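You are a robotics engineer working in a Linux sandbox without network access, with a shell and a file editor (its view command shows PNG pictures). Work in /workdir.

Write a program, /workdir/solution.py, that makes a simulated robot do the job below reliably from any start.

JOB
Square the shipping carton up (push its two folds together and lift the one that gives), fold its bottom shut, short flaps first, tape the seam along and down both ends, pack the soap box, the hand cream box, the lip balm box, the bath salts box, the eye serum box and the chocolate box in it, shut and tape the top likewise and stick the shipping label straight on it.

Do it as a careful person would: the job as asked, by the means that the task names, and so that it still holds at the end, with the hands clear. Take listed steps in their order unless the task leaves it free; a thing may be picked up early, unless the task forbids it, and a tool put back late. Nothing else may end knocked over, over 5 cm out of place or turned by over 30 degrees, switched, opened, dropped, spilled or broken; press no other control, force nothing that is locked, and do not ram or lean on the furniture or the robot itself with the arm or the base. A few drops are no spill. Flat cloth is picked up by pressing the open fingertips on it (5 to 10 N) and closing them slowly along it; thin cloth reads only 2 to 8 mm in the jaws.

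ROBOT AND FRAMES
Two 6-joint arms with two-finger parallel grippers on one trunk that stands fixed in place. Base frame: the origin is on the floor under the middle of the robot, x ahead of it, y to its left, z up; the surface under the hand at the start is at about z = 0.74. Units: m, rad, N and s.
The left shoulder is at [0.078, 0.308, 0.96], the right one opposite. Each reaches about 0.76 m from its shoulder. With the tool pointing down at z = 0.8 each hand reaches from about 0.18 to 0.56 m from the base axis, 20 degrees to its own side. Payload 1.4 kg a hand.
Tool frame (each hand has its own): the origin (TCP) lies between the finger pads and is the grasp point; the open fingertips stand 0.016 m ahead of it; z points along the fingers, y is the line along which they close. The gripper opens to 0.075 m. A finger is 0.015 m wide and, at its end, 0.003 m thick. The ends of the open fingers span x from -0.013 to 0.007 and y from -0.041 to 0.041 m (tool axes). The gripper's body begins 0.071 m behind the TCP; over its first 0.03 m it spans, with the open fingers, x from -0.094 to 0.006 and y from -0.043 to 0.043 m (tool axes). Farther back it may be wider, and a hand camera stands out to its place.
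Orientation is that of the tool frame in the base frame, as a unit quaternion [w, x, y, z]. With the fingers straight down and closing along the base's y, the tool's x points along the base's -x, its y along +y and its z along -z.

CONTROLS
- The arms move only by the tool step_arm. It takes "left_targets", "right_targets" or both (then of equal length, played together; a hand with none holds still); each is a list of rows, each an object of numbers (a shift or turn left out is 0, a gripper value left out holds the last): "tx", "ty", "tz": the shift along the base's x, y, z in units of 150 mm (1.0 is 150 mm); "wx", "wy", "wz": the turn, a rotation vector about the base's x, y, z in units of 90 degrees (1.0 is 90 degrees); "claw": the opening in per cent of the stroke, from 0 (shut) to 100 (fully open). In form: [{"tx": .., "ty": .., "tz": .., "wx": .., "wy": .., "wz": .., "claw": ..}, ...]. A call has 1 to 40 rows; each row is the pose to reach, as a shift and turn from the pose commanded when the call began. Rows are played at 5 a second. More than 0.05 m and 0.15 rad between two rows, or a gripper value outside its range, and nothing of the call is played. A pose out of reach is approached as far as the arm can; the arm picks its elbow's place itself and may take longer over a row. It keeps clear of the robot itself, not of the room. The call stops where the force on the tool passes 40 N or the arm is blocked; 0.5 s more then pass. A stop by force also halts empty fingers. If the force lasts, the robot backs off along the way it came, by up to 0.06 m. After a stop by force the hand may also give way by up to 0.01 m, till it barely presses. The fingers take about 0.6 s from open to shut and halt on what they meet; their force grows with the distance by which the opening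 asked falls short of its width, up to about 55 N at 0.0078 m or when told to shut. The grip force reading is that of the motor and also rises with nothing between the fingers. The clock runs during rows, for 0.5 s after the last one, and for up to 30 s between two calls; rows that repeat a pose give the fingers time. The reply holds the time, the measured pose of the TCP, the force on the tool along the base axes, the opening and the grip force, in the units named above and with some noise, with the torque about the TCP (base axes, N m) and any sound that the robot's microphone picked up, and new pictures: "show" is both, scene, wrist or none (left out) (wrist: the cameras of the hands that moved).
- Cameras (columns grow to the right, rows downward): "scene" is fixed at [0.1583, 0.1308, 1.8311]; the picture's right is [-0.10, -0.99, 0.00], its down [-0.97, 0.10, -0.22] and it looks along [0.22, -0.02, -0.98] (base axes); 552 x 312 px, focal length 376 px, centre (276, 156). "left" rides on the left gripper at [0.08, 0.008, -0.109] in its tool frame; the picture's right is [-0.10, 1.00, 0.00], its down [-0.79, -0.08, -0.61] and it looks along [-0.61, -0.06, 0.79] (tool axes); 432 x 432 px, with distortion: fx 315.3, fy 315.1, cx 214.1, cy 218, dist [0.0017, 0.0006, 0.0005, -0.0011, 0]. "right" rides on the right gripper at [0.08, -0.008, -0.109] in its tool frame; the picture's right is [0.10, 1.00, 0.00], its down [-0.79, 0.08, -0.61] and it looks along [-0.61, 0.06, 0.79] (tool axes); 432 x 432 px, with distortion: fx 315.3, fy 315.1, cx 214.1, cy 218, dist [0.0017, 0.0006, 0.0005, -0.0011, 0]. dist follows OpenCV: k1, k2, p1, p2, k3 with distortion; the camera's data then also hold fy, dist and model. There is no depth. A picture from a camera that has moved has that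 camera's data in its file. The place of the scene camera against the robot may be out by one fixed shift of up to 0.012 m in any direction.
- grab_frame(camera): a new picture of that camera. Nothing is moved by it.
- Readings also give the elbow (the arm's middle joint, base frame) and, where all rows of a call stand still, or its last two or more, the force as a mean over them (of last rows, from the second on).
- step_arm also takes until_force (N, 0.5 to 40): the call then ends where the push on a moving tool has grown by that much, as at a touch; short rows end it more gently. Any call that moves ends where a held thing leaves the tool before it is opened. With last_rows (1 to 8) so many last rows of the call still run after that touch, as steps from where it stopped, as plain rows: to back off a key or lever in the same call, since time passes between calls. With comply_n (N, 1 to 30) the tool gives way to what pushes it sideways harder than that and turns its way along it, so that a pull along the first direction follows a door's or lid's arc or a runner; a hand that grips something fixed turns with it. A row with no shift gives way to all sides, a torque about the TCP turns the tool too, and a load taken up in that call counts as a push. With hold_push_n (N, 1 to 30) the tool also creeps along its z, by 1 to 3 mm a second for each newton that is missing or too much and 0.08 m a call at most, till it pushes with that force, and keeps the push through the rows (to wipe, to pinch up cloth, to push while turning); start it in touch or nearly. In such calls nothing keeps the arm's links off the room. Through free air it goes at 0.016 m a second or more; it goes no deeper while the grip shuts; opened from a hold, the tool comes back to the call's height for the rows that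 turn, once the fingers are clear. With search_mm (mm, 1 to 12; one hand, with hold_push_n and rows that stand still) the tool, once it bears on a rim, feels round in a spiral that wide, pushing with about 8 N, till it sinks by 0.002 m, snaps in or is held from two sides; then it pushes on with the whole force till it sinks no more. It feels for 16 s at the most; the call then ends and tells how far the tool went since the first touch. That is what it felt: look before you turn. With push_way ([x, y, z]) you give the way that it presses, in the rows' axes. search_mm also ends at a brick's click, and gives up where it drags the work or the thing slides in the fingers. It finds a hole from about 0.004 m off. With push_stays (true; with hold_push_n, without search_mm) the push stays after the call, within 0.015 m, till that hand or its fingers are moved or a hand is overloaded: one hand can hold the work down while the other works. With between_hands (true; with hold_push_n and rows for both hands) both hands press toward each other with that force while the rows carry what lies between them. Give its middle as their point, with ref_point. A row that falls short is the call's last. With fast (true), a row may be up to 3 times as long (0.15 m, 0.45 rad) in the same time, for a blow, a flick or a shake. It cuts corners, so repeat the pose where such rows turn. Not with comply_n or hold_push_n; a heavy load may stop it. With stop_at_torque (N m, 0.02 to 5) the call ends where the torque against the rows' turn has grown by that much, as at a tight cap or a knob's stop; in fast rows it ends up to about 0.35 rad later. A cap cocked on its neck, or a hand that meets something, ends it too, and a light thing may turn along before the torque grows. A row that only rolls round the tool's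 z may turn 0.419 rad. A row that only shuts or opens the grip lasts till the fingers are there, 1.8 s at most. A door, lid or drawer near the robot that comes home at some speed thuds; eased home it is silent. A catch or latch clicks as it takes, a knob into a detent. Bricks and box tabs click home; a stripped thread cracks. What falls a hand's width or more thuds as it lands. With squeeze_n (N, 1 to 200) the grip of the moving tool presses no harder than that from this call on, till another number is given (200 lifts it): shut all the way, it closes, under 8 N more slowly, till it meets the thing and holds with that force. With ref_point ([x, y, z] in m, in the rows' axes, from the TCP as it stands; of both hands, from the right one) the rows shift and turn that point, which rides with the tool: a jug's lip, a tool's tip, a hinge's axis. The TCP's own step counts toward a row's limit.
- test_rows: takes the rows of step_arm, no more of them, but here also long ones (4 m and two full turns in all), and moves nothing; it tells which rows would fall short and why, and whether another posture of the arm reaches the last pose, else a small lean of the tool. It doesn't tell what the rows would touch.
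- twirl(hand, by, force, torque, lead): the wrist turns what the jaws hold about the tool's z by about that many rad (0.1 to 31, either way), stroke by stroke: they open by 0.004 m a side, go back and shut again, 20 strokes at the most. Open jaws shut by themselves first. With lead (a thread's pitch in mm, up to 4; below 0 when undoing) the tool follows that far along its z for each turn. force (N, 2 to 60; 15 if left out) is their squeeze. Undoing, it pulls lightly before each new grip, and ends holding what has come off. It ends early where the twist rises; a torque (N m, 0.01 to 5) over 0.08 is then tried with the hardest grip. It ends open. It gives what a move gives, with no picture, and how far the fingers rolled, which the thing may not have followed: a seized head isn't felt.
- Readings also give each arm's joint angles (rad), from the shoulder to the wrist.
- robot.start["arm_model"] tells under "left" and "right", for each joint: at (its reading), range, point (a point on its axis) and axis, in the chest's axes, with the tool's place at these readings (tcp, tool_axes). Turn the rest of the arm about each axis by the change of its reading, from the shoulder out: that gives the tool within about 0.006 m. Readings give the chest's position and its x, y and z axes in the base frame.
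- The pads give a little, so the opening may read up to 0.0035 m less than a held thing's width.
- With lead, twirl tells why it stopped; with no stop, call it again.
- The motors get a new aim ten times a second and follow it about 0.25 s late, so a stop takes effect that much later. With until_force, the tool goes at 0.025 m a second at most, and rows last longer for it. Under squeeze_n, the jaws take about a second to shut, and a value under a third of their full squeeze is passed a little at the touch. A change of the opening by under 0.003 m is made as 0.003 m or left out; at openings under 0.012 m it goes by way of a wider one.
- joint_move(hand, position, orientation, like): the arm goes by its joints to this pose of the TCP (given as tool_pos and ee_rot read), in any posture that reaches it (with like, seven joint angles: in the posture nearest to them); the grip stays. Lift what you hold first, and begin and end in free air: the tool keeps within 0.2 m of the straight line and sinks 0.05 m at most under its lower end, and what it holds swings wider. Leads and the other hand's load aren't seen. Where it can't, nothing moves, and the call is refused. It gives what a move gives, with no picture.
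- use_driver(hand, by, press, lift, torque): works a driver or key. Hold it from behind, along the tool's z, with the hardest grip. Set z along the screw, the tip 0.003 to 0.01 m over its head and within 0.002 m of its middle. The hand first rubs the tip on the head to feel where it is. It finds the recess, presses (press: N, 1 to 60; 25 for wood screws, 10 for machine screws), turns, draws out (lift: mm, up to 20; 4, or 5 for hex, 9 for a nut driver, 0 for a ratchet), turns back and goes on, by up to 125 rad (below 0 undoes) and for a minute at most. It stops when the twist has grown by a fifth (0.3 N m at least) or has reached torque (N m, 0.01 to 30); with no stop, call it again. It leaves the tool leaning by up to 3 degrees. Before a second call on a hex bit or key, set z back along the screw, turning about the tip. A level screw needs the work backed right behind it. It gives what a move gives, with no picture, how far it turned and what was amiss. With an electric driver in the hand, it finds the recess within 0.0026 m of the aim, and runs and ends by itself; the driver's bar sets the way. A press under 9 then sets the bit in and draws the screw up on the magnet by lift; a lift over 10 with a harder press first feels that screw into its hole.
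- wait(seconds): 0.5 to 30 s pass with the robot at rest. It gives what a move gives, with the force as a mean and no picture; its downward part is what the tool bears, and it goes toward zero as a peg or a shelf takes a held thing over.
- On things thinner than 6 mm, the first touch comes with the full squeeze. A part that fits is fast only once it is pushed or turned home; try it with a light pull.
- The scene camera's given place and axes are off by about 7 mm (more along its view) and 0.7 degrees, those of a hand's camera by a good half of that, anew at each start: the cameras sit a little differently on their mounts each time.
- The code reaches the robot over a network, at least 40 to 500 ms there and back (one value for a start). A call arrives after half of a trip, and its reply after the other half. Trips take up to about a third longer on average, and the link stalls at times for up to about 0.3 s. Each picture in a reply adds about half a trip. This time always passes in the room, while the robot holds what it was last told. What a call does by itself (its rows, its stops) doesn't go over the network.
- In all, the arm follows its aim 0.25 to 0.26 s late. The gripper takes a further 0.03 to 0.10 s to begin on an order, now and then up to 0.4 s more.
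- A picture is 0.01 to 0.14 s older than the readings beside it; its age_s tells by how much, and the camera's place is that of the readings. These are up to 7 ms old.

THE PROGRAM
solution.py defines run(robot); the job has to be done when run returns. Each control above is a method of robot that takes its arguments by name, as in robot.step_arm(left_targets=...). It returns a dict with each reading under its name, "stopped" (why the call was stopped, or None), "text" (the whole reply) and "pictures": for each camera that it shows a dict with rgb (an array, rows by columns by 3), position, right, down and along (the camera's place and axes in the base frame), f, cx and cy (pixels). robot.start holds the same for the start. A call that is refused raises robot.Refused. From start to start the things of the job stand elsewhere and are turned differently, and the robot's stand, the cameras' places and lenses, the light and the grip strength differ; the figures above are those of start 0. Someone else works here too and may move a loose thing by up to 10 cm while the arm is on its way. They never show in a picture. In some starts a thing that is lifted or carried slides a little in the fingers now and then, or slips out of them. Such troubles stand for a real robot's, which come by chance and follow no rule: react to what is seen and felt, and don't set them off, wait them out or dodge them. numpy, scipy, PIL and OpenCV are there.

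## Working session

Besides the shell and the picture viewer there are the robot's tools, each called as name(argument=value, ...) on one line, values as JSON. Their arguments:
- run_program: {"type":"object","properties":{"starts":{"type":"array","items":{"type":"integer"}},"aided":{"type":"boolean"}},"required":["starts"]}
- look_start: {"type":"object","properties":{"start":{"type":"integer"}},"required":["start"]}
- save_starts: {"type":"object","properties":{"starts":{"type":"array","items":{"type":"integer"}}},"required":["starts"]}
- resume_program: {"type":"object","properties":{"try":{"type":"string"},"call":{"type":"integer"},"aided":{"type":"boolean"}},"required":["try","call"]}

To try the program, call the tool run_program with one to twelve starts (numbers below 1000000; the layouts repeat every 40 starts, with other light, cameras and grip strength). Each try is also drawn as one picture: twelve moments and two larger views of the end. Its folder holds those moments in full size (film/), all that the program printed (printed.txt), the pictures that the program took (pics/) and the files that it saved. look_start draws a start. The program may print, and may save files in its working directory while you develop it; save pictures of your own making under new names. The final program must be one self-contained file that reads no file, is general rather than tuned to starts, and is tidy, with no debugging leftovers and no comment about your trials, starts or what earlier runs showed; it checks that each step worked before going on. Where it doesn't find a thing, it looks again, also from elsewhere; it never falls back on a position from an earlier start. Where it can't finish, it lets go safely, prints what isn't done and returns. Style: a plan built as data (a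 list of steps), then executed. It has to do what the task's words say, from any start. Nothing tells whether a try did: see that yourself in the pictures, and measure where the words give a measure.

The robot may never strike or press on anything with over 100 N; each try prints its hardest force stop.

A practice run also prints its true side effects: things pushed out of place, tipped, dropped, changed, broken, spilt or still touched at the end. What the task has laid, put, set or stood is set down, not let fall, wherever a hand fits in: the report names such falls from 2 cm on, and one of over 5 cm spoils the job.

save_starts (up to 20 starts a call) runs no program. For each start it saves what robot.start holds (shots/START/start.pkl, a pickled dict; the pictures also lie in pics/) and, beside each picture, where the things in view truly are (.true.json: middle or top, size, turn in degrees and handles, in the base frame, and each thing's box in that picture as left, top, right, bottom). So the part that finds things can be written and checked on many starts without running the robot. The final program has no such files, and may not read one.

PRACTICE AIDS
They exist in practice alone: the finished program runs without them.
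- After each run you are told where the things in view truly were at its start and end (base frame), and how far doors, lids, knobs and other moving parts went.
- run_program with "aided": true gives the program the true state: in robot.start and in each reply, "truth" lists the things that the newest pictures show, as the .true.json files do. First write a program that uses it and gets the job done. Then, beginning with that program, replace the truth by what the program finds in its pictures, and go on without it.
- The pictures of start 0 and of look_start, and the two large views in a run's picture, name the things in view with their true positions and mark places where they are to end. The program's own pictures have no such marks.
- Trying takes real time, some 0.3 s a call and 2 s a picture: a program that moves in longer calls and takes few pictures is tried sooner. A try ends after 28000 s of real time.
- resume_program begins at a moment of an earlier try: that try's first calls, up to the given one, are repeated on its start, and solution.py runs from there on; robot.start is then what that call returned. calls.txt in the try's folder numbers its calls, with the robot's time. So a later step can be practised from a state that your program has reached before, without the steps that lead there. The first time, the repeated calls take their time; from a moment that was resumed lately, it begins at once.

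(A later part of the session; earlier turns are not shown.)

View /tmp/m.png

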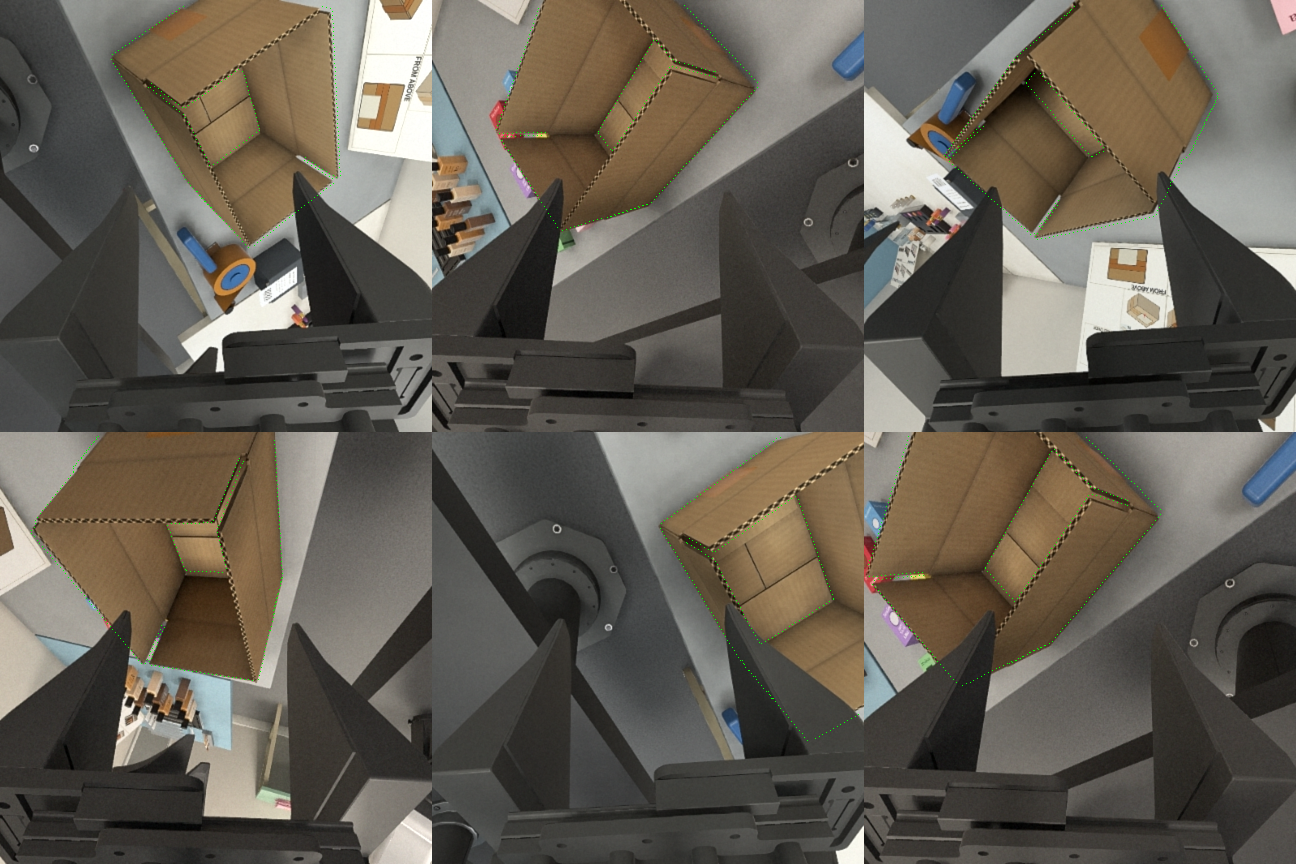

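```bash
cd /workdir; wc -l src/*.py dev/*; cat src/a_base.py src/b_rig.py
```

```text
   108 src/a_base.py
   292 src/b_rig.py
   227 src/c_vision.py
   164 src/d_things.py
   100 src/e_job.py
   233 src/f_fold.py
   191 src/g_tape.py
    50 src/h_turn.py
    59 src/y_plan.py
    76 src/z_dev.py
     1 dev/_res.py
     1 dev/aik.py
    23 dev/all40.py
    16 dev/build.py
     8 dev/crop.py
    48 dev/dry.py
    17 dev/e1.py
    23 dev/e10.py
    21 dev/e11.py
    14 dev/e12.py
     5 dev/e13.py
    21 dev/e14.py
    15 dev/e15.py
    49 dev/e16.py
     8 dev/e17.py
    15 dev/e18.py
    13 dev/e19.py
    22 dev/e2.py
    14 dev/e20.py
    26 dev/e21.py
    19 dev/e22.py
    34 dev/e23.py
    11 dev/e24.py
     6 dev/e25.py
    24 dev/e26.py
    16 dev/e3.py
    16 dev/e4.py
    20 dev/e5.py
     5 dev/e6.py
    14 dev/e7.py
    16 dev/e8.py
    29 dev/e9.py
    44 dev/fake.py
    20 dev/geo.py
     2 dev/last.sh
    69 dev/lay.pkl
    12 dev/lay.py
   284 dev/lib0.py
    78 dev/lib1.py
    47 dev/lib2.py
    30 dev/lib3.py
    16 dev/load.py
     2 dev/mk.sh
    11 dev/mont.py
    20 dev/pe.py
    26 dev/r2.py
    17 dev/r3.py
    21 dev/reach.py
    12 dev/res.py
    29 dev/rv.py
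    15 dev/t0.py
     3 dev/tr.sh
    76 dev/vis0.py
    19 dev/x1.py
  2923 total
"""Make up a shipping carton, pack it, tape it and label it, with two arms.

The arms' readings are off by some degrees, so the program first calibrates each arm
against the flat carton and then plans in true coordinates.  The joints are springs of
known stiffness: a force is exerted by commanding a pose beyond the one to stand at.
Things are found by fitting their known shapes to the hand cameras' pictures.

Lengths are in metres, forces in newtons, joint angles in radians, all other angles in degrees.
"""
import itertools
import math
from collections import namedtuple

import cv2
import numpy as np
from scipy.optimize import least_squares
from scipy.spatial.transform import Rotation

HANDS = ("left", "right")
SIDE = {"left": 1, "right": -1}
TABLE = 0.74


class Trouble(Exception):
    """A step did not go as it should."""


# ---------------------------------------------------------------- geometry

def V(*values):
    return np.array(values, float)


def unit(v):
    return v / (np.linalg.norm(v) + 1e-12)


def cosd(angle):
    return math.cos(math.radians(angle))


def sind(angle):
    return math.sin(math.radians(angle))


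def wrap(angle, period=360):
    return (angle + period / 2) % period - period / 2


def mix(a, b, share):
    return a + (b - a) * share


def ramp(x, zero, one):
    return np.clip((x - zero) / (one - zero), 0, 1)


def rotation(vector):
    return cv2.Rodrigues(np.array(vector, float))[0]


def rotation_vector(R):
    return Rotation.from_matrix(R).as_rotvec()


def Rx(angle):
    return rotation((math.radians(angle), 0, 0))


def Ry(angle):
    return rotation((0, math.radians(angle), 0))


def Rz(angle):
    return rotation((0, 0, math.radians(angle)))


def frame(z, y):
    """Axes with this z, and with y as near to the given one as can be."""
    z = unit(z)
    y = unit(y - z * (y @ z))
    return np.stack([np.cross(y, z), y, z], 1)


ZERO, UP = V(0, 0, 0), V(0, 0, 1)
DOWN = Ry(180)


class Place(namedtuple("Place", "x y yaw")):
    """Where a thing stands; called with a point in the thing's own axes, it gives that point."""

    def __call__(self, x=0.0, y=0.0, z=0.0):
        return V(self.x, self.y, 0) + self.axes @ V(x, y, z)

    @property
    def axes(self):
        return Rz(self.yaw)

    def carry(self, points):
        return points @ self.axes.T + V(self.x, self.y, 0)

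    def towards(self, other, share):
        return Place(*mix(V(*self), V(*other), share))

    def distance(self, other):
        return math.hypot(self.x - other.x, self.y - other.y)


# ---------------------------------------------------------------- the arms

SHOULDER_OUT, UPPER_ARM, FOREARM, ELBOW_ZERO = 0.02, 0.264, 0.2523, -0.240
WRIST, TOOL_AHEAD, TOOL_ASIDE = 0.074, 0.1664, 0.044
LOWEST = V(-2.571, -1.524, 0.5, -1.524, 0.047, -2.047)
HIGHEST = V(3.007, 2.047, 3.042, 1.524, 3.095, 2.047)
STIFFNESS = V(80, 80, 80, 10, 10, 10)
TIP = V(0, 0, 0.016)
STROKE = 0.075
CAMERA_EDGE = np.array([(0.1, y, z) for y in (-0.02, 0.02) for z in (-0.1, -0.135)])
HOME = V(0.55, -0.55, 1.85, 1.5, 1.57, 0)
AHEAD = V(0, 0.15, 1.8, 1.19, 1.57, 0)
# How far the joint zeros, the base (shift, turn) and the camera (shift, turn) may be off.
ERROR_SPREAD = np.repeat([0.014, 0.05, 0.015, 0.006, 0.005, 0.006], 3)


class Aim(namedtuple("Aim", "position R ref wrench claw")):
    """A pose of the TCP, the tool point that matters, the wrench to exert, and the opening."""

    @property
    def point(self):
        return self.position + self.R @ self.ref

    def shifted(self, by):
        return self._replace(position=self.position + by)

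    def towards(self, other, share):
        R = rotation(rotation_vector(other.R @ self.R.T) * share) @ self.R
        point = mix(self.position + self.R @ other.ref, other.point, share)
        return other._replace(position=point - R @ other.ref, R=R, wrench=mix(self.wrench, other.wrench, share))


def aim(point, R, force=ZERO, ref=TIP, claw=None):
    """The tool point ref stands at this point and pushes with this force."""
    return Aim(point - R @ ref, R, ref, np.r_[force, np.cross(R @ ref, force)], claw)


def clear_of_shelf(target):
    """The same aim, pitched back as far as the camera needs to miss the shelf that carries the arms."""
    point, R = target.point, target.R
    for _ in range(40):
        corners = point + (CAMERA_EDGE - target.ref) @ R.T
        if not ((corners[:, 0] < 0.19) & (corners[:, 2] < 0.905)).any():
            break
        R = Ry(1) @ R
    return target._replace(position=point - R @ target.ref, R=R)


class Arm:
    """One arm's geometry, and how far its readings are off."""

    def __init__(self, name):
        self.name, self.side = name, SIDE[name]
        self.base = V(0.06, 0.3 * self.side, 0.9602)
        self.error = np.zeros(len(ERROR_SPREAD))
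        self.camera = V(0.08, 0.008 * self.side, -0.109)
        self.sight = unit(V(-0.33, 0, 0.94))
        self.shade = None

    def chain(self, q):
        """The pose that these readings claim, and each joint's axis with a point on it."""
        heading, bend, roll = -self.side * q[0], self.side * (q[4] - math.pi / 2), -self.side * q[5]
        out = V(math.cos(heading), math.sin(heading), 0)
        across = V(-out[1], out[0], 0)

        def link(angle):
            return math.sin(angle) * out + math.cos(angle) * UP

        shoulder = self.base + SHOULDER_OUT * out
        elbow = shoulder + UPPER_ARM * link(q[1])
        wrist = elbow + FOREARM * link(q[1] + q[2] + ELBOW_ZERO)
        pitch = q[1] + q[2] + q[3]
        hand = wrist + WRIST * link(pitch)
        x0 = link(pitch + math.pi / 2)
        z = math.cos(bend) * link(pitch) + math.sin(bend) * across
        y0 = math.cos(bend) * across - math.sin(bend) * link(pitch)
        x, y = math.cos(roll) * x0 + math.sin(roll) * y0, math.cos(roll) * y0 - math.sin(roll) * x0
        axes = [-self.side * UP, across, across, across, -self.side * x0, -self.side * z]
        points = [self.base, shoulder, elbow, wrist, hand, hand]
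        return hand + TOOL_AHEAD * z + TOOL_ASIDE * x, np.array([x, y, z]).T, np.array(axes), np.array(points)

    def jacobian(self, q, ref=ZERO):
        p, R, axes, points = self.chain(q + self.error[:6])
        return np.vstack([np.cross(axes, p + R @ ref - points).T, axes.T])

    def pose(self, q, error=None):
        """Where the tool truly is at these readings."""
        error = self.error if error is None else error
        p, R = self.chain(q + error[:6])[:2]
        turn = rotation(error[9:12])
        return self.base + error[6:9] + turn @ (p - self.base), turn @ R

    def joints(self, p, R):
        """The readings at which the tool truly has this pose, whatever the joints' limits."""
        turn = rotation(self.error[9:12]).T
        R = turn @ R
        x, z = R[:, 0], R[:, 2]
        hand = turn @ (p - self.base - self.error[6:9]) - TOOL_AHEAD * z - TOOL_ASIDE * x
        heading = math.atan2(hand[1], hand[0])
        out = V(math.cos(heading), math.sin(heading), 0)
        bend = math.asin(np.clip(z @ V(-out[1], out[0], 0), -1, 1))
        pitch = (math.atan2(z @ out, z[2]) + 1.14) % (2 * math.pi) - 1.14
        x0 = math.cos(pitch) * out - math.sin(pitch) * UP
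        roll = math.atan2(x @ np.cross(z, x0), x @ x0)
        r, h = hand @ out - SHOULDER_OUT - WRIST * math.sin(pitch), hand[2] - WRIST * math.cos(pitch)
        elbow = math.acos(np.clip((r * r + h * h - UPPER_ARM ** 2 - FOREARM ** 2) / (2 * UPPER_ARM * FOREARM), -1, 1))
        q1 = math.atan2(r, h) - math.atan2(FOREARM * math.sin(elbow), UPPER_ARM + FOREARM * math.cos(elbow))
        q2 = elbow - ELBOW_ZERO
        return V(-self.side * heading, q1, q2, pitch - q1 - q2, math.pi / 2 + self.side * bend,
                 -self.side * roll) - self.error[:6]

    def margin(self, target):
        """How far the joints are from their limits at this aim."""
        q = self.joints(target.position, target.R)
        return min((q - LOWEST).min(), (HIGHEST - q).min())

    def solve(self, target):
        """Readings to stand at and to command.  Where a joint or the room runs out, the tool's lean gives way."""
        target = clear_of_shelf(target)
        q = self.joints(target.position, target.R)
        spring = self.jacobian(np.clip(q, LOWEST, HIGHEST)).T @ target.wrench / STIFFNESS
        low, high = np.maximum(LOWEST, LOWEST - spring), np.minimum(HIGHEST, HIGHEST - spring)
        if ((q < low) | (q > high)).any():
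            weights = V(1, 1, 1, 0.025, 0.025, 0.025)

            def misses(at):
                p, R = self.pose(at)
                return weights * np.r_[p + R @ target.ref - target.point, rotation_vector(R @ target.R.T)]

            q = least_squares(misses, np.clip(q, low + 0.001, high - 0.001), bounds=(low, high), ftol=1e-5, max_nfev=30,
                              jac=lambda at: weights[:, None] * self.jacobian(at, target.ref)).x
        return q, q + spring

    def gaze(self, eye, target, roll=0):
        """An aim with the camera near eye, the target in its clear view, and the wrist so rolled."""
        def misses(q):
            p, R = self.pose(q)
            camera = p + R @ self.camera
            return np.r_[camera - eye, unit(target - camera) - R @ self.sight, 0.05 * (q[5] - math.radians(roll))]

        first = V(-self.side * math.atan2(*(target - self.base)[1::-1]), 0, 1.6, 1.2, 1.57, math.radians(roll))
        q = least_squares(misses, np.clip(first, LOWEST + 0.01, HIGHEST - 0.01), bounds=(LOWEST, HIGHEST), ftol=1e-4).x
        return aim(*self.pose(q), ref=ZERO, claw=STROKE)


class Rig:
    """The robot, moved in true coordinates."""

    def __init__(self, robot):
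        self.robot, self.reading = robot, dict(robot.start)
        self.arms = {hand: Arm(hand) for hand in HANDS}
        self.aims, self.commanded = {}, {}
        self.heard = ""
        for hand in HANDS:
            self.forget(hand)

    def take(self, reply):
        self.reading.update(reply)
        self.heard += " ".join(line for line in reply["text"].split("\n") if "heard" in line)
        return reply

    def read_pose(self, hand):
        w, x, y, z = self.reading[hand + "_ee_rot"]
        return V(*self.reading[hand + "_tool_pos"]), Rotation.from_quat([x, y, z, w]).as_matrix()

    def q(self, hand):
        return np.delete(self.reading[hand + "_joint angles"], 2)

    def pose(self, hand):
        return self.arms[hand].pose(self.q(hand))

    def point(self, hand, ref=TIP):
        p, R = self.pose(hand)
        return p + R @ ref

    def opening(self, hand):
        return self.reading[hand + "_opening"]

    def forget(self, hand):
        """Take the hand to be commanded to where it is, as it is after a stop."""
        self.commanded[hand] = self.read_pose(hand)
        self.aims[hand] = aim(*self.pose(hand), ref=ZERO)

    def play(self, paths, **options):
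        """Play one aim a row for each hand.  Returns why the robot stopped, if it did."""
        poses = {hand: [self.commanded[hand] + (self.aims[hand],)] for hand in paths}
        for targets in zip(*paths.values()):
            new = {hand: self.arms[hand].chain(self.arms[hand].solve(target)[1])[:2] + (target,)
                   for hand, target in zip(paths, targets)}
            legs = {hand: (poses[hand][-1], new[hand][0] - poses[hand][-1][0],
                           rotation_vector(new[hand][1] @ poses[hand][-1][1].T)) for hand in paths}
            count = max(max(1, math.ceil(np.linalg.norm(shift) / 0.048), math.ceil(np.linalg.norm(turn) / 0.145))
                        for _, shift, turn in legs.values())
            for hand, ((p, R, _), shift, turn) in legs.items():
                poses[hand] += [(p + shift * k / count, rotation(turn * k / count) @ R, new[hand][2])
                                for k in range(1, count + 1)]
        for first, last in calls([sum(np.linalg.norm(pose[2].wrench) for pose in row) for row in zip(*poses.values())]):
            rows = {hand + "_targets": [self.row(hand, *pose) for pose in poses[hand][first:last + 1]] for hand in paths}
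            reply = self.take(self.robot.step_arm(**rows, **options))
            if reply["stopped"]:
                for hand in HANDS:
                    self.forget(hand)
                return reply["stopped"]
            for hand in paths:
                p, R, target = poses[hand][last]
                self.commanded[hand], self.aims[hand] = (p, R), target._replace(claw=None)
        return None

    def row(self, hand, p, R, target):
        p0, R0 = self.commanded[hand]
        values = np.r_[(p - p0) / 0.15, rotation_vector(R @ R0.T) / (math.pi / 2)]
        row = dict(zip(("tx", "ty", "tz", "wx", "wy", "wz"), map(float, values)))
        if target.claw is not None:
            row["claw"] = float(np.clip(100 * target.claw / STROKE, 0, 100))
        return row

    def move(self, *stages, step=0.012, may_stop=False, **options):
        """Take the hands in straight lines through stages: dicts of an aim for each hand.

        A stage may set its own "step" (metres a row) and "hold" (rows to stay there).
        """
        hands = [hand for hand in HANDS if any(hand in stage for stage in stages)]
        now, paths = dict(self.aims), {hand: [] for hand in hands}
        for stage in stages:
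            goal = {hand: stage.get(hand, now[hand]) for hand in hands}
            count = max(rows_between(now[hand], goal[hand], stage.get("step", step)) for hand in hands)
            for hand in hands:
                paths[hand] += [now[hand].towards(goal[hand], k / count) for k in range(1, count + 1)]
                paths[hand] += [goal[hand]] * stage.get("hold", 0)
            now.update(goal)
        stopped = self.play(paths, **options)
        if stopped and not may_stop:
            raise Trouble(f"the move was stopped: {stopped}")
        return stopped

    def go(self, hand, *targets, **options):
        return self.move(*({hand: target} for target in targets), **options)

    def swing(self, **goals):
        """Take the hands through free air by turning their joints evenly."""
        ends = {hand: [self.arms[hand].solve(target)[0] for target in (self.aims[hand], goal)]
                for hand, goal in goals.items()}
        count = max(1 + int(np.abs(last - first).max() / 0.09) for first, last in ends.values())
        paths = {}
        for hand, goal in goals.items():
            paths[hand] = []
            for share in np.arange(1, count) / count:
                p, R = self.arms[hand].pose(mix(*ends[hand], share))
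                paths[hand].append(self.aims[hand].towards(goal, share)._replace(position=p, R=R))
            paths[hand].append(goal)
        stopped = self.play(paths)
        if stopped:
            raise Trouble(f"the move was stopped: {stopped}")

    def grip(self, hand, opening, **options):
        self.move({hand: self.aims[hand]._replace(claw=opening), "hold": 2}, **options)

    def settle(self, **targets):
        """Correct the commands by what the hands trail, so that they stand at these aims."""
        for _ in range(2):
            misses = {hand: target.point - self.point(hand, target.ref) for hand, target in targets.items()}
            if max(map(np.linalg.norm, misses.values())) > 0.0012:
                self.move({hand: self.aims[hand].shifted(np.clip(miss, -0.01, 0.01)) for hand, miss in misses.items()})

    def wait(self, seconds):
        self.take(self.robot.wait(seconds=seconds))

    def home(self, hand):
        return aim(*self.arms[hand].pose(HOME), ref=ZERO, claw=STROKE)

    def view(self, hand):
        picture = self.take(self.robot.grab_frame(camera=hand))["pictures"][hand]
        return View(picture, self.arms[hand], self.q(hand), self.read_pose(hand))


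def calls(loads):
    """First and last row of each call.  A call that ends under a heavy load counts as blocked, so cut at light ones."""
    first = 1
    while first < len(loads):
        last = len(loads) - 1
        if last - first >= 40:
            last = min(range(first + 39, first + 9, -1), key=lambda row: max(loads[row], 8))
        yield first, last
        first = last + 1


def rows_between(a, b, step):
    way = np.linalg.norm(b.point - a.position - a.R @ b.ref)
    turn = np.linalg.norm(rotation_vector(b.R @ a.R.T))
    return max(1, math.ceil(way / step), math.ceil(turn / 0.12), math.ceil(np.linalg.norm((b.wrench - a.wrench)[:3]) / 4))
```

```bash
cd /workdir; cat src/c_vision.py src/d_things.py
```

```text
# ---------------------------------------------------------------- seeing

Colour = namedtuple("Colour", "hue width weakest strongest")
Fit = namedtuple("Fit", "x share count")
CORNERS = np.array([(i, j, k) for i in (0, 1) for j in (0, 1) for k in (0, 1)], float)


def block(low, high):
    return V(*low) + CORNERS * (V(*high) - V(*low))


class View:
    """A hand camera's picture, with hue and saturation taken against the grey of hand and table."""

    def __init__(self, picture, arm, q, claimed):
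        self.arm, self.q = arm, q
        p, R = claimed
        axes = Rotation.from_matrix(np.array([picture[k] for k in ("right", "down", "along")]).T).as_matrix()
        self.mount = R.T @ (V(*picture["position"]) - p), R.T @ axes
        self.focal, self.centre = V(picture["f"], picture.get("fy", picture["f"])), V(picture["cx"], picture["cy"])
        logs = np.log(cv2.GaussianBlur(picture["rgb"].astype(np.float32), (0, 0), 0.7) + 6)
        self.light = np.exp(logs.mean(-1)) - 6
        chroma = logs[..., ::2] - logs[..., 1:2]
        grey = np.median(chroma[-32:].reshape(-1, 2), 0) + V(-0.015, 0.015)
        plain = (np.linalg.norm(chroma - grey, axis=-1) < 0.08) & (self.light > 100)
        if plain.sum() > 3000:
            grey = np.median(chroma[plain], 0)
        chroma -= grey
        self.saturation = np.linalg.norm(chroma, axis=-1)
        self.hue = np.degrees(np.arctan2(chroma[..., 1], chroma[..., 0]))

    def camera(self, error=None):
        error = self.arm.error if error is None else error
        p, R = self.arm.pose(self.q, error)
        return p + R @ (self.mount[0] + error[12:15]), R @ rotation(error[15:18]) @ self.mount[1]

    def project(self, points, camera=None):
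        position, axes = camera or self.camera()
        local = (points - position) @ axes
        return local[..., :2] / np.maximum(local[..., 2:], 0.02) * self.focal + self.centre

    def on_level(self, pixel, z):
        """Where the ray through this pixel meets that height."""
        position, axes = self.camera()
        ray = axes @ np.r_[(pixel - self.centre) / self.focal, 1]
        return position + ray * (z - position[2]) / min(ray[2], -0.05)

    def masked(self, image):
        """The image with NaN where the open fingers hide the view."""
        image = image.astype(np.float32)
        if self.arm.shade is not None:
            image[self.arm.shade] = np.nan
        return image

    def showing(self, colour):
        """For each pixel, from 0 to 1, whether it has this colour."""
        off = np.abs(wrap(self.hue - colour.hue))
        return self.masked(ramp(off, 1.3 * colour.width, 0.7 * colour.width)
                           * ramp(self.saturation, 0.5 * colour.weakest, 1.5 * colour.weakest)
                           * ramp(self.saturation, 1.1 * colour.strongest, 0.9 * colour.strongest))

    def showing_pale(self, colour):
        """The same, with the patches next to it that are so bright that their colour is washed out."""
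        image = self.showing(colour)
        around = cv2.medianBlur(np.uint8(np.clip(self.light, 0, 255)), 121)
        near = cv2.dilate(cv2.erode(np.uint8(image > 0.5), np.ones((3, 3))), np.ones((35, 35)))
        return np.maximum(image, np.float32(near * ramp(self.light - around, 10, 30) * ramp(self.light, 205, 225)))

    def sample(self, image, points):
        """The image's values where these points show; NaN where they are not in view."""
        pixels = self.project(np.reshape(points, (-1, 1, 3))).astype(np.float32)
        return cv2.remap(image, pixels, None, cv2.INTER_LINEAR, borderValue=np.nan)[:, 0]


def raster(solids, shape, scale=1.0):
    """The silhouette of projected convex solids."""
    mask = np.zeros(shape, np.uint8)
    for corners in np.round(((np.clip(solids, -4000, 4000) + 0.5) * scale - 0.5) * 16).astype(np.int32):
        cv2.fillConvexPoly(mask, cv2.convexHull(corners), 1, shift=4)
    return mask


def between(solids, samples):
    k, i, j = samples[:, :3].astype(int).T
    return mix(solids[k, i], solids[k, j], samples[:, 3:4])


def outline(solids, shape, gap):
    """Samples along a silhouette; each is a solid, two of its corners, a share, and the outward normal."""
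    samples = [np.zeros((0, 6))]
    for k, corners in enumerate(solids):
        hull = cv2.convexHull(corners.astype(np.float32), returnPoints=False)[:, 0]
        for i, j in zip(hull, np.roll(hull, -1)):
            way = corners[j] - corners[i]
            count = int(np.linalg.norm(way) / gap)
            if 0 < count < 500:
                normal = unit(V(way[1], -way[0]))
                normal *= np.sign(normal @ (corners[i] - corners.mean(0)) + 1e-9)
                samples.append(np.c_[np.tile([k, i, j], (count, 1)), (np.arange(count) + 0.5) / count,
                                     np.tile(normal, (count, 1))])
    samples = np.vstack(samples)
    pixels = between(solids, samples)
    samples = samples[((pixels > 4) & (pixels < V(*shape[::-1]) - 5)).all(1)]
    outside = np.round(between(solids, samples) + 1.6 * samples[:, 4:]).astype(int)
    return samples[raster(solids, shape)[outside[:, 1], outside[:, 0]] == 0]


def edges(image, pixels, normals, reach):
    """Along each normal: how far off the best step out of the colour is, whether there is one, and whether in view."""
    if not len(pixels):
        return np.zeros(0), np.zeros(0, bool), np.zeros(0, bool)
    width, size = 3, 2 * reach + 1
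    ways = np.arange(-reach - width, reach + width + 1)
    places = (pixels[:, None] + ways[None, :, None] * normals[:, None]).astype(np.float32)
    values = cv2.remap(image, places, None, cv2.INTER_LINEAR, borderValue=np.nan)
    steps = sum(values[:, width - k:width - k + size] - values[:, width + k:width + k + size]
                for k in range(1, width + 1)) / width
    in_view, steps, rows = ~np.isnan(steps[:, reach]), np.nan_to_num(steps), np.arange(len(pixels))
    best = (steps * (1 - 0.3 * np.abs(np.arange(size) - reach) / reach)).argmax(1)
    around = np.clip(best[:, None] + np.arange(-2, 3), 0, size - 1)
    weights = np.maximum(steps[rows[:, None], around] - 0.5 * steps[rows, best][:, None], 0) + 1e-9
    return (around * weights).sum(1) / weights.sum(1) - reach, steps[rows, best] > 0.45, in_view


def fit_outline(x, mean, spread, scene, images, reaches, gap=7, more=lambda x: np.zeros(0)):
    """Fit x so that the solids scene(x), projected into each image, have that image's outline.

    mean and spread are the prior; more(x) gives further misses, in pixels.
    """
    x, share, count = V(*x), 0.0, 0
    for reach in reaches:
        found, in_view = [], 0
        for solids, image in zip(scene(x), images):
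            samples = outline(solids, image.shape, gap)
            pixels, normals = between(solids, samples), samples[:, 4:]
            offsets, good, seen = edges(image, pixels, normals, reach)
            found.append((samples[good], ((pixels * normals).sum(1) + offsets)[good]))
            in_view += seen.sum()

        def misses(at):
            return np.concatenate([(between(solids, samples) * samples[:, 4:]).sum(1) - goal
                                   for solids, (samples, goal) in zip(scene(at), found)] + [more(at)])

        miss, scale, change = misses(x), max(1.0, reach / 4), np.zeros(len(x))
        J = np.stack([(misses(x + 1e-3 * way) - miss) * 1e3 for way in np.diag(spread)], 1)
        for _ in range(6):
            weights = 0.25 / (scale + (miss + J @ change) ** 2 / scale) ** 2
            weights[len(miss) - len(more(x)):] = 0.5
            change = -np.linalg.solve(J.T @ (weights[:, None] * J) + np.eye(len(x)),
                                      J.T @ (weights * miss) + (x - mean) / spread)
        x = x + change * spread
        count = int((np.abs(miss + J @ change) < 2.5).sum())
        share = count / max(in_view, 1)
    return Fit(x, share, count)


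def fit_area(seeds, steps, scene, images):
    """The x, near the best of the seeds, whose silhouette covers most of the colour and least else."""
    gains = [cv2.resize(np.nan_to_num(2 * image - 1), None, fx=0.25, fy=0.25, interpolation=cv2.INTER_AREA)
             for image in images]

    def score(x):
        return sum((gain * raster(solids, gain.shape, 0.25)).sum() for solids, gain in zip(scene(x), gains))

    x = max((V(*seed) for seed in seeds), key=score)
    ways = [way for way in np.vstack([np.diag(steps), -np.diag(steps)]) if way.any()]
    best = score(x)
    for scale in (1, 0.5, 0.25, 0.125):
        for _ in range(12):
            before = best
            for way in ways:
                trial = score(x + scale * way)
                if trial > best:
                    x, best = x + scale * way, trial
            if best == before:
                break
    return x


def blobs(views, images, z, region, least=60):
    """Middles, at this height, of the biggest patches of a colour within (x0, x1, y0, y1)."""
    found = []
    for view, image in zip(views, images):
        _, _, stats, middles = cv2.connectedComponentsWithStats((image > 0.5).astype(np.uint8))
        for area, middle in zip(stats[1:, cv2.CC_STAT_AREA], middles[1:]):
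            if area > least:
                x, y, _ = view.on_level(middle, z)
                if region[0] < x < region[1] and region[2] < y < region[3]:
                    found.append((area, x, y))
    return [(x, y) for _, x, y in sorted(found, reverse=True)[:5]]


def locate(views, images, solids, seeds, steps, spread, mean=None, gap=5):
    """Fit the parameters of solids(x) to these images, coarsely from the seeds and then finely."""
    if not len(seeds):
        return Fit(None, 0.0, 0)
    cameras = [view.camera() for view in views]

    def scene(x):
        shape = solids(x)
        return [view.project(shape, camera) for view, camera in zip(views, cameras)]

    x = fit_area(seeds, steps, scene, images)
    return fit_outline(x, x if mean is None else mean, V(*spread), scene, images, (12, 8, 5, 4), gap)


def fingertips(views):
    """What the open fingers hide in these views, and the pixels of their two tips."""
    brightest = np.max([view.light for view in views], 0)
    _, labels = cv2.connectedComponents((brightest < 0.62 * np.median(brightest[:150])).astype(np.uint8))
    shade = np.isin(labels, [labels[310, 70], labels[310, 370], labels[420, 216]]) & (labels > 0)
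    p, R = views[0].arm.pose(views[0].q)
    tips = []
    for column, row in views[0].project(FINGERTIPS @ R.T + p).astype(int):
        rows, columns = np.nonzero(shade[row - 28:row + 28, column - 25:column + 25])
        if not len(rows) or rows.min() == 0:
            raise Trouble("the fingertips do not stand out in the pictures")
        tips.append((column - 25 + columns[rows < rows.min() + 3].mean(), row - 28 + rows.min()))
    return cv2.dilate(shade.astype(np.uint8), np.ones((9, 9))) > 0, np.array(tips)


def gap(points, solid):
    """How far the nearest of the points is from a solid, seen from above; below zero inside it."""
    hull = cv2.convexHull(np.float32(solid[:, :2] * 1000))
    return -max(cv2.pointPolygonTest(hull, (1000 * float(p[0]), 1000 * float(p[1])), True) for p in points) / 1000


# ---------------------------------------------------------------- the things

CARD = Colour(-58, 16, 0.19, 0.62)
FINGERTIPS = np.array([(0.005, -0.039, 0.016), (0.005, 0.039, 0.016)])
CARD_THICKNESS = 0.0035


def flat_panel(y0, y1, z0, z1, half):
    corners = block((-half, y0, TABLE), (half, y1, TABLE + CARD_THICKNESS))
    corners[:, 2] += np.where(CORNERS[:, 1] > 0, z1, z0)
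    return corners


# The flat carton: each wall, and the same again with its two flaps.  Its folds are at y = -0.185 and 0.185.
FLAT = np.array([flat_panel(y0 + inset, y1 - inset, z0, z1, half)
                 for y0, y1, z0, z1, flaps in ((-0.035, 0.185, 0, 0, 0.1235), (-0.185, -0.035, 0.005, 0, 0.1192),
                                               (0.035, 0.185, 0.006, 0.0035, 0.1192),
                                               (-0.185, 0.035, 0.006, 0.006, 0.1235))
                 for inset, half in ((-0.001, 0.048), (0.0028, flaps))])


def find_flat(views):
    images = [view.showing(CARD) for view in views]
    seeds = [(x, y, yaw) for x, y in blobs(views, images, TABLE, (0.15, 0.7, -0.4, 0.4), 1500)
             for yaw in (-45, -20, 0, 20, 45)]
    return locate(views, images, lambda x: Place(*x).carry(FLAT), seeds, (0.03, 0.03, 10), (0.05, 0.05, 20), gap=7)


def fit_arms(views, flat):
    """Both arms' errors and the flat carton's place, from its outline in all these views."""
    arms = {view.arm.name: view.arm for view in views}
    size, tips = len(ERROR_SPREAD), {}
    for hand, arm in arms.items():
        arm.error = np.zeros(size)
        own = [view for view in views if view.arm is arm]
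        arm.shade, pixels = fingertips(own)
        tips[hand] = own[0], pixels

    def error(x, hand):
        return x[3:].reshape(2, size)[HANDS.index(hand)]

    def scene(x):
        shape = Place(*x[:3]).carry(FLAT)
        return [view.project(shape, view.camera(error(x, view.arm.name))) for view in views]

    def other_misses(x):
        """The fingertips have to show where they do, and straight ahead the TCP is about where it is read."""
        misses = []
        for hand, (view, pixels) in tips.items():
            arm = arms[hand]
            p, R = arm.pose(view.q, error(x, hand))
            misses += list(view.project(FINGERTIPS @ R.T + p, view.camera(error(x, hand))) - pixels)
            misses.append((arm.pose(AHEAD, error(x, hand))[0] - arm.chain(AHEAD)[0]) / 0.002)
        return np.concatenate(misses)

    mean = np.r_[flat, np.zeros(2 * size)]
    fit = fit_outline(mean, mean, np.r_[0.1, 0.1, 30, ERROR_SPREAD, ERROR_SPREAD], scene,
                      [view.showing(CARD) for view in views], (50, 40, 25, 15, 8, 5, 4), more=other_misses)
    for hand, arm in arms.items():
        arm.error = error(fit.x, hand)
    return fit


# The standing carton in its own axes: y runs along the seam, the far side is at +x.
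HALF_LENGTH, HALF_WIDTH = 0.11, 0.075
HINGE_BOTTOM_UP, HINGE_TOP_UP = 0.912, 0.840
Carton = namedtuple("Carton", "place skew flaps lying", defaults=[False])


def carton_solids(x, hinge, lying=False):
    """Walls and upper flaps for x: place, skew, and how far the left, right, far and near flaps lean in."""
    along, across = V(0, 1, 0), Rz(x[3]) @ V(1, 0, 0)
    sides = ((HALF_LENGTH * along, across, HALF_WIDTH, 0.071), (-HALF_LENGTH * along, -across, HALF_WIDTH, 0.071),
             (HALF_WIDTH * across, -along, HALF_LENGTH, 0.075), (-HALF_WIDTH * across, along, HALF_LENGTH, 0.075))
    u, v, w = CORNERS.T[:, :, None]
    solids = []
    for (middle, way, half, length), lean in zip(sides, x[4:]):
        out, middle = V(-way[1], way[0], 0), middle + hinge * UP
        solids.append(middle + (2 * u - 1) * (half + 0.002) * way + v * CARD_THICKNESS * out + w * (TABLE - hinge) * UP)
        rise, face = cosd(lean) * UP - sind(lean) * out, cosd(lean) * out + sind(lean) * UP
        solids.append(middle + (2 * u - 1) * (half - 0.0028) * way + v * CARD_THICKNESS * face + w * length * rise)
    solids = np.array(solids)
    if lying:
        solids = (solids - 0.8635 * UP) @ Ry(90) + (TABLE + HALF_WIDTH * across[0] + CARD_THICKNESS) * UP
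    return Place(*x[:3]).carry(solids)


def find_carton(views, hinge, expected, far=False):
    """The opened carton, looked for near where and how it is expected, or else far around."""
    images = [view.showing(CARD) for view in views]
    mean = V(*expected.place, expected.skew, *expected.flaps)
    shifts, turns = ((-0.1, -0.05, 0, 0.05, 0.1), (-60, -30, 0, 30, 60, 90)) if far else ((0,), (0,))
    seeds = [mean + V(x, y, yaw, 0, 0, 0, 0, 0) for x in shifts for y in shifts for yaw in turns]
    return locate(views, images, lambda x: carton_solids(x, hinge, expected.lying), seeds,
                  (0.015, 0.015, 8, 0, 0, 0, 0, 0), (0.02, 0.02, 15, 5, 12, 12, 12, 12))


Box = namedtuple("Box", "name length width height colour")
BOXES = [Box("soap box", 0.078, 0.052, 0.028, Colour(11, 24, 0.075, 0.45)),
         Box("hand cream box", 0.095, 0.040, 0.030, Colour(-131, 20, 0.13, 2)),
         Box("lip balm box", 0.072, 0.030, 0.024, Colour(-83, 11, 0.3, 2)),
         Box("bath salts box", 0.075, 0.050, 0.032, Colour(61, 20, 0.13, 2)),
         Box("eye serum box", 0.085, 0.032, 0.032, Colour(139, 18, 0.14, 2)),
         Box("chocolate box", 0.085, 0.054, 0.022, Colour(5, 16, 0.36, 3))]


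def box_solid(box):
    return block((-box.length / 2, -box.width / 2, 0), (box.length / 2, box.width / 2, box.height))


def find_box(views, box, region, floor=TABLE):
    """Place of a box that lies flat within (x0, x1, y0, y1), with its length along its own x."""
    images = [view.showing_pale(box.colour) for view in views]
    solid = box_solid(box)[None] + floor * UP
    seeds = [(x, y, yaw) for x, y in blobs(views, images, floor + 0.7 * box.height, region)
             for yaw in range(-75, 91, 15)]
    return locate(views, images, lambda x: Place(*x).carry(solid), seeds, (0.008, 0.008, 8), (0.02, 0.02, 20), gap=4)


def disc(x, y, radius, z):
    angles = np.arange(8) * math.pi / 4
    return np.c_[x + radius * np.cos(angles), y + radius * np.sin(angles), np.full(8, z)]


# The tape gun in its own axes, as it lies on its side: x runs from the butt to the roller.
GUN_BLUE = Colour(134, 18, 0.22, 2)
GUN_LEVEL = 0.766
GUN_HANDLE, GUN_HUB = block((-0.152, -0.028, 0.7515), (-0.025, -0.008, 0.7825)), disc(0.035, 0.011, 0.0368, 0.7914)
GUN_ROLL = np.vstack([disc(0.035, 0.011, 0.06, z) for z in (TABLE, 0.792)])
GUN_NOSE = block((0.05, -0.062, TABLE), (0.155, -0.012, 0.792))
ROLLER, BUTT, GUN_MIDDLE = V(0.142, -0.049, 0), V(-0.153, -0.018, 0), V(0.01, 0, 0)
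ROLLER_RADIUS, GUN_WEIGHT = 0.012, 4.3


def find_gun(views, region):
    images = [view.showing(GUN_BLUE) for view in views]
    solids = np.array([GUN_HANDLE, GUN_HUB])
    seeds = [(*(V(x, y, 0) - Rz(yaw) @ solid.mean(0))[:2], yaw) for x, y in blobs(views, images, 0.785, region, 300)
             for solid in solids for yaw in range(-110, 61, 10)]
    return locate(views, images, lambda x: Place(*x).carry(solids), seeds, (0.01, 0.01, 5), (0.02, 0.02, 20))


LABEL_LEVEL = 0.815
LABEL = block((-0.057, -0.038, 0), (0.057, 0.038, 0.0001))
FEEDER = block((-0.06, -0.055, TABLE), (0.085, 0.055, LABEL_LEVEL))


def whiteness(view, level):
    """Plain and nearly as bright as the brightest of the points at this level."""
    plain = view.saturation < 0.14
    top = np.percentile(view.light[plain], level)
    return view.masked(ramp(view.light, 0.74 * top, 0.9 * top) * plain)


def find_label(views, region, z=LABEL_LEVEL):
    images = []
    for view in views:
        white = whiteness(view, 99)
        images.append(view.masked(cv2.morphologyEx(np.nan_to_num(white), cv2.MORPH_CLOSE, np.ones((9, 9)))))
    seeds = [(x, y, yaw) for x, y in blobs(views, images, z, region, 500) for yaw in range(-60, 61, 15)]
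    solid = LABEL[None] + z * UP
    return locate(views, images, lambda x: Place(*x).carry(solid), seeds, (0.01, 0.01, 6), (0.02, 0.02, 20))
```

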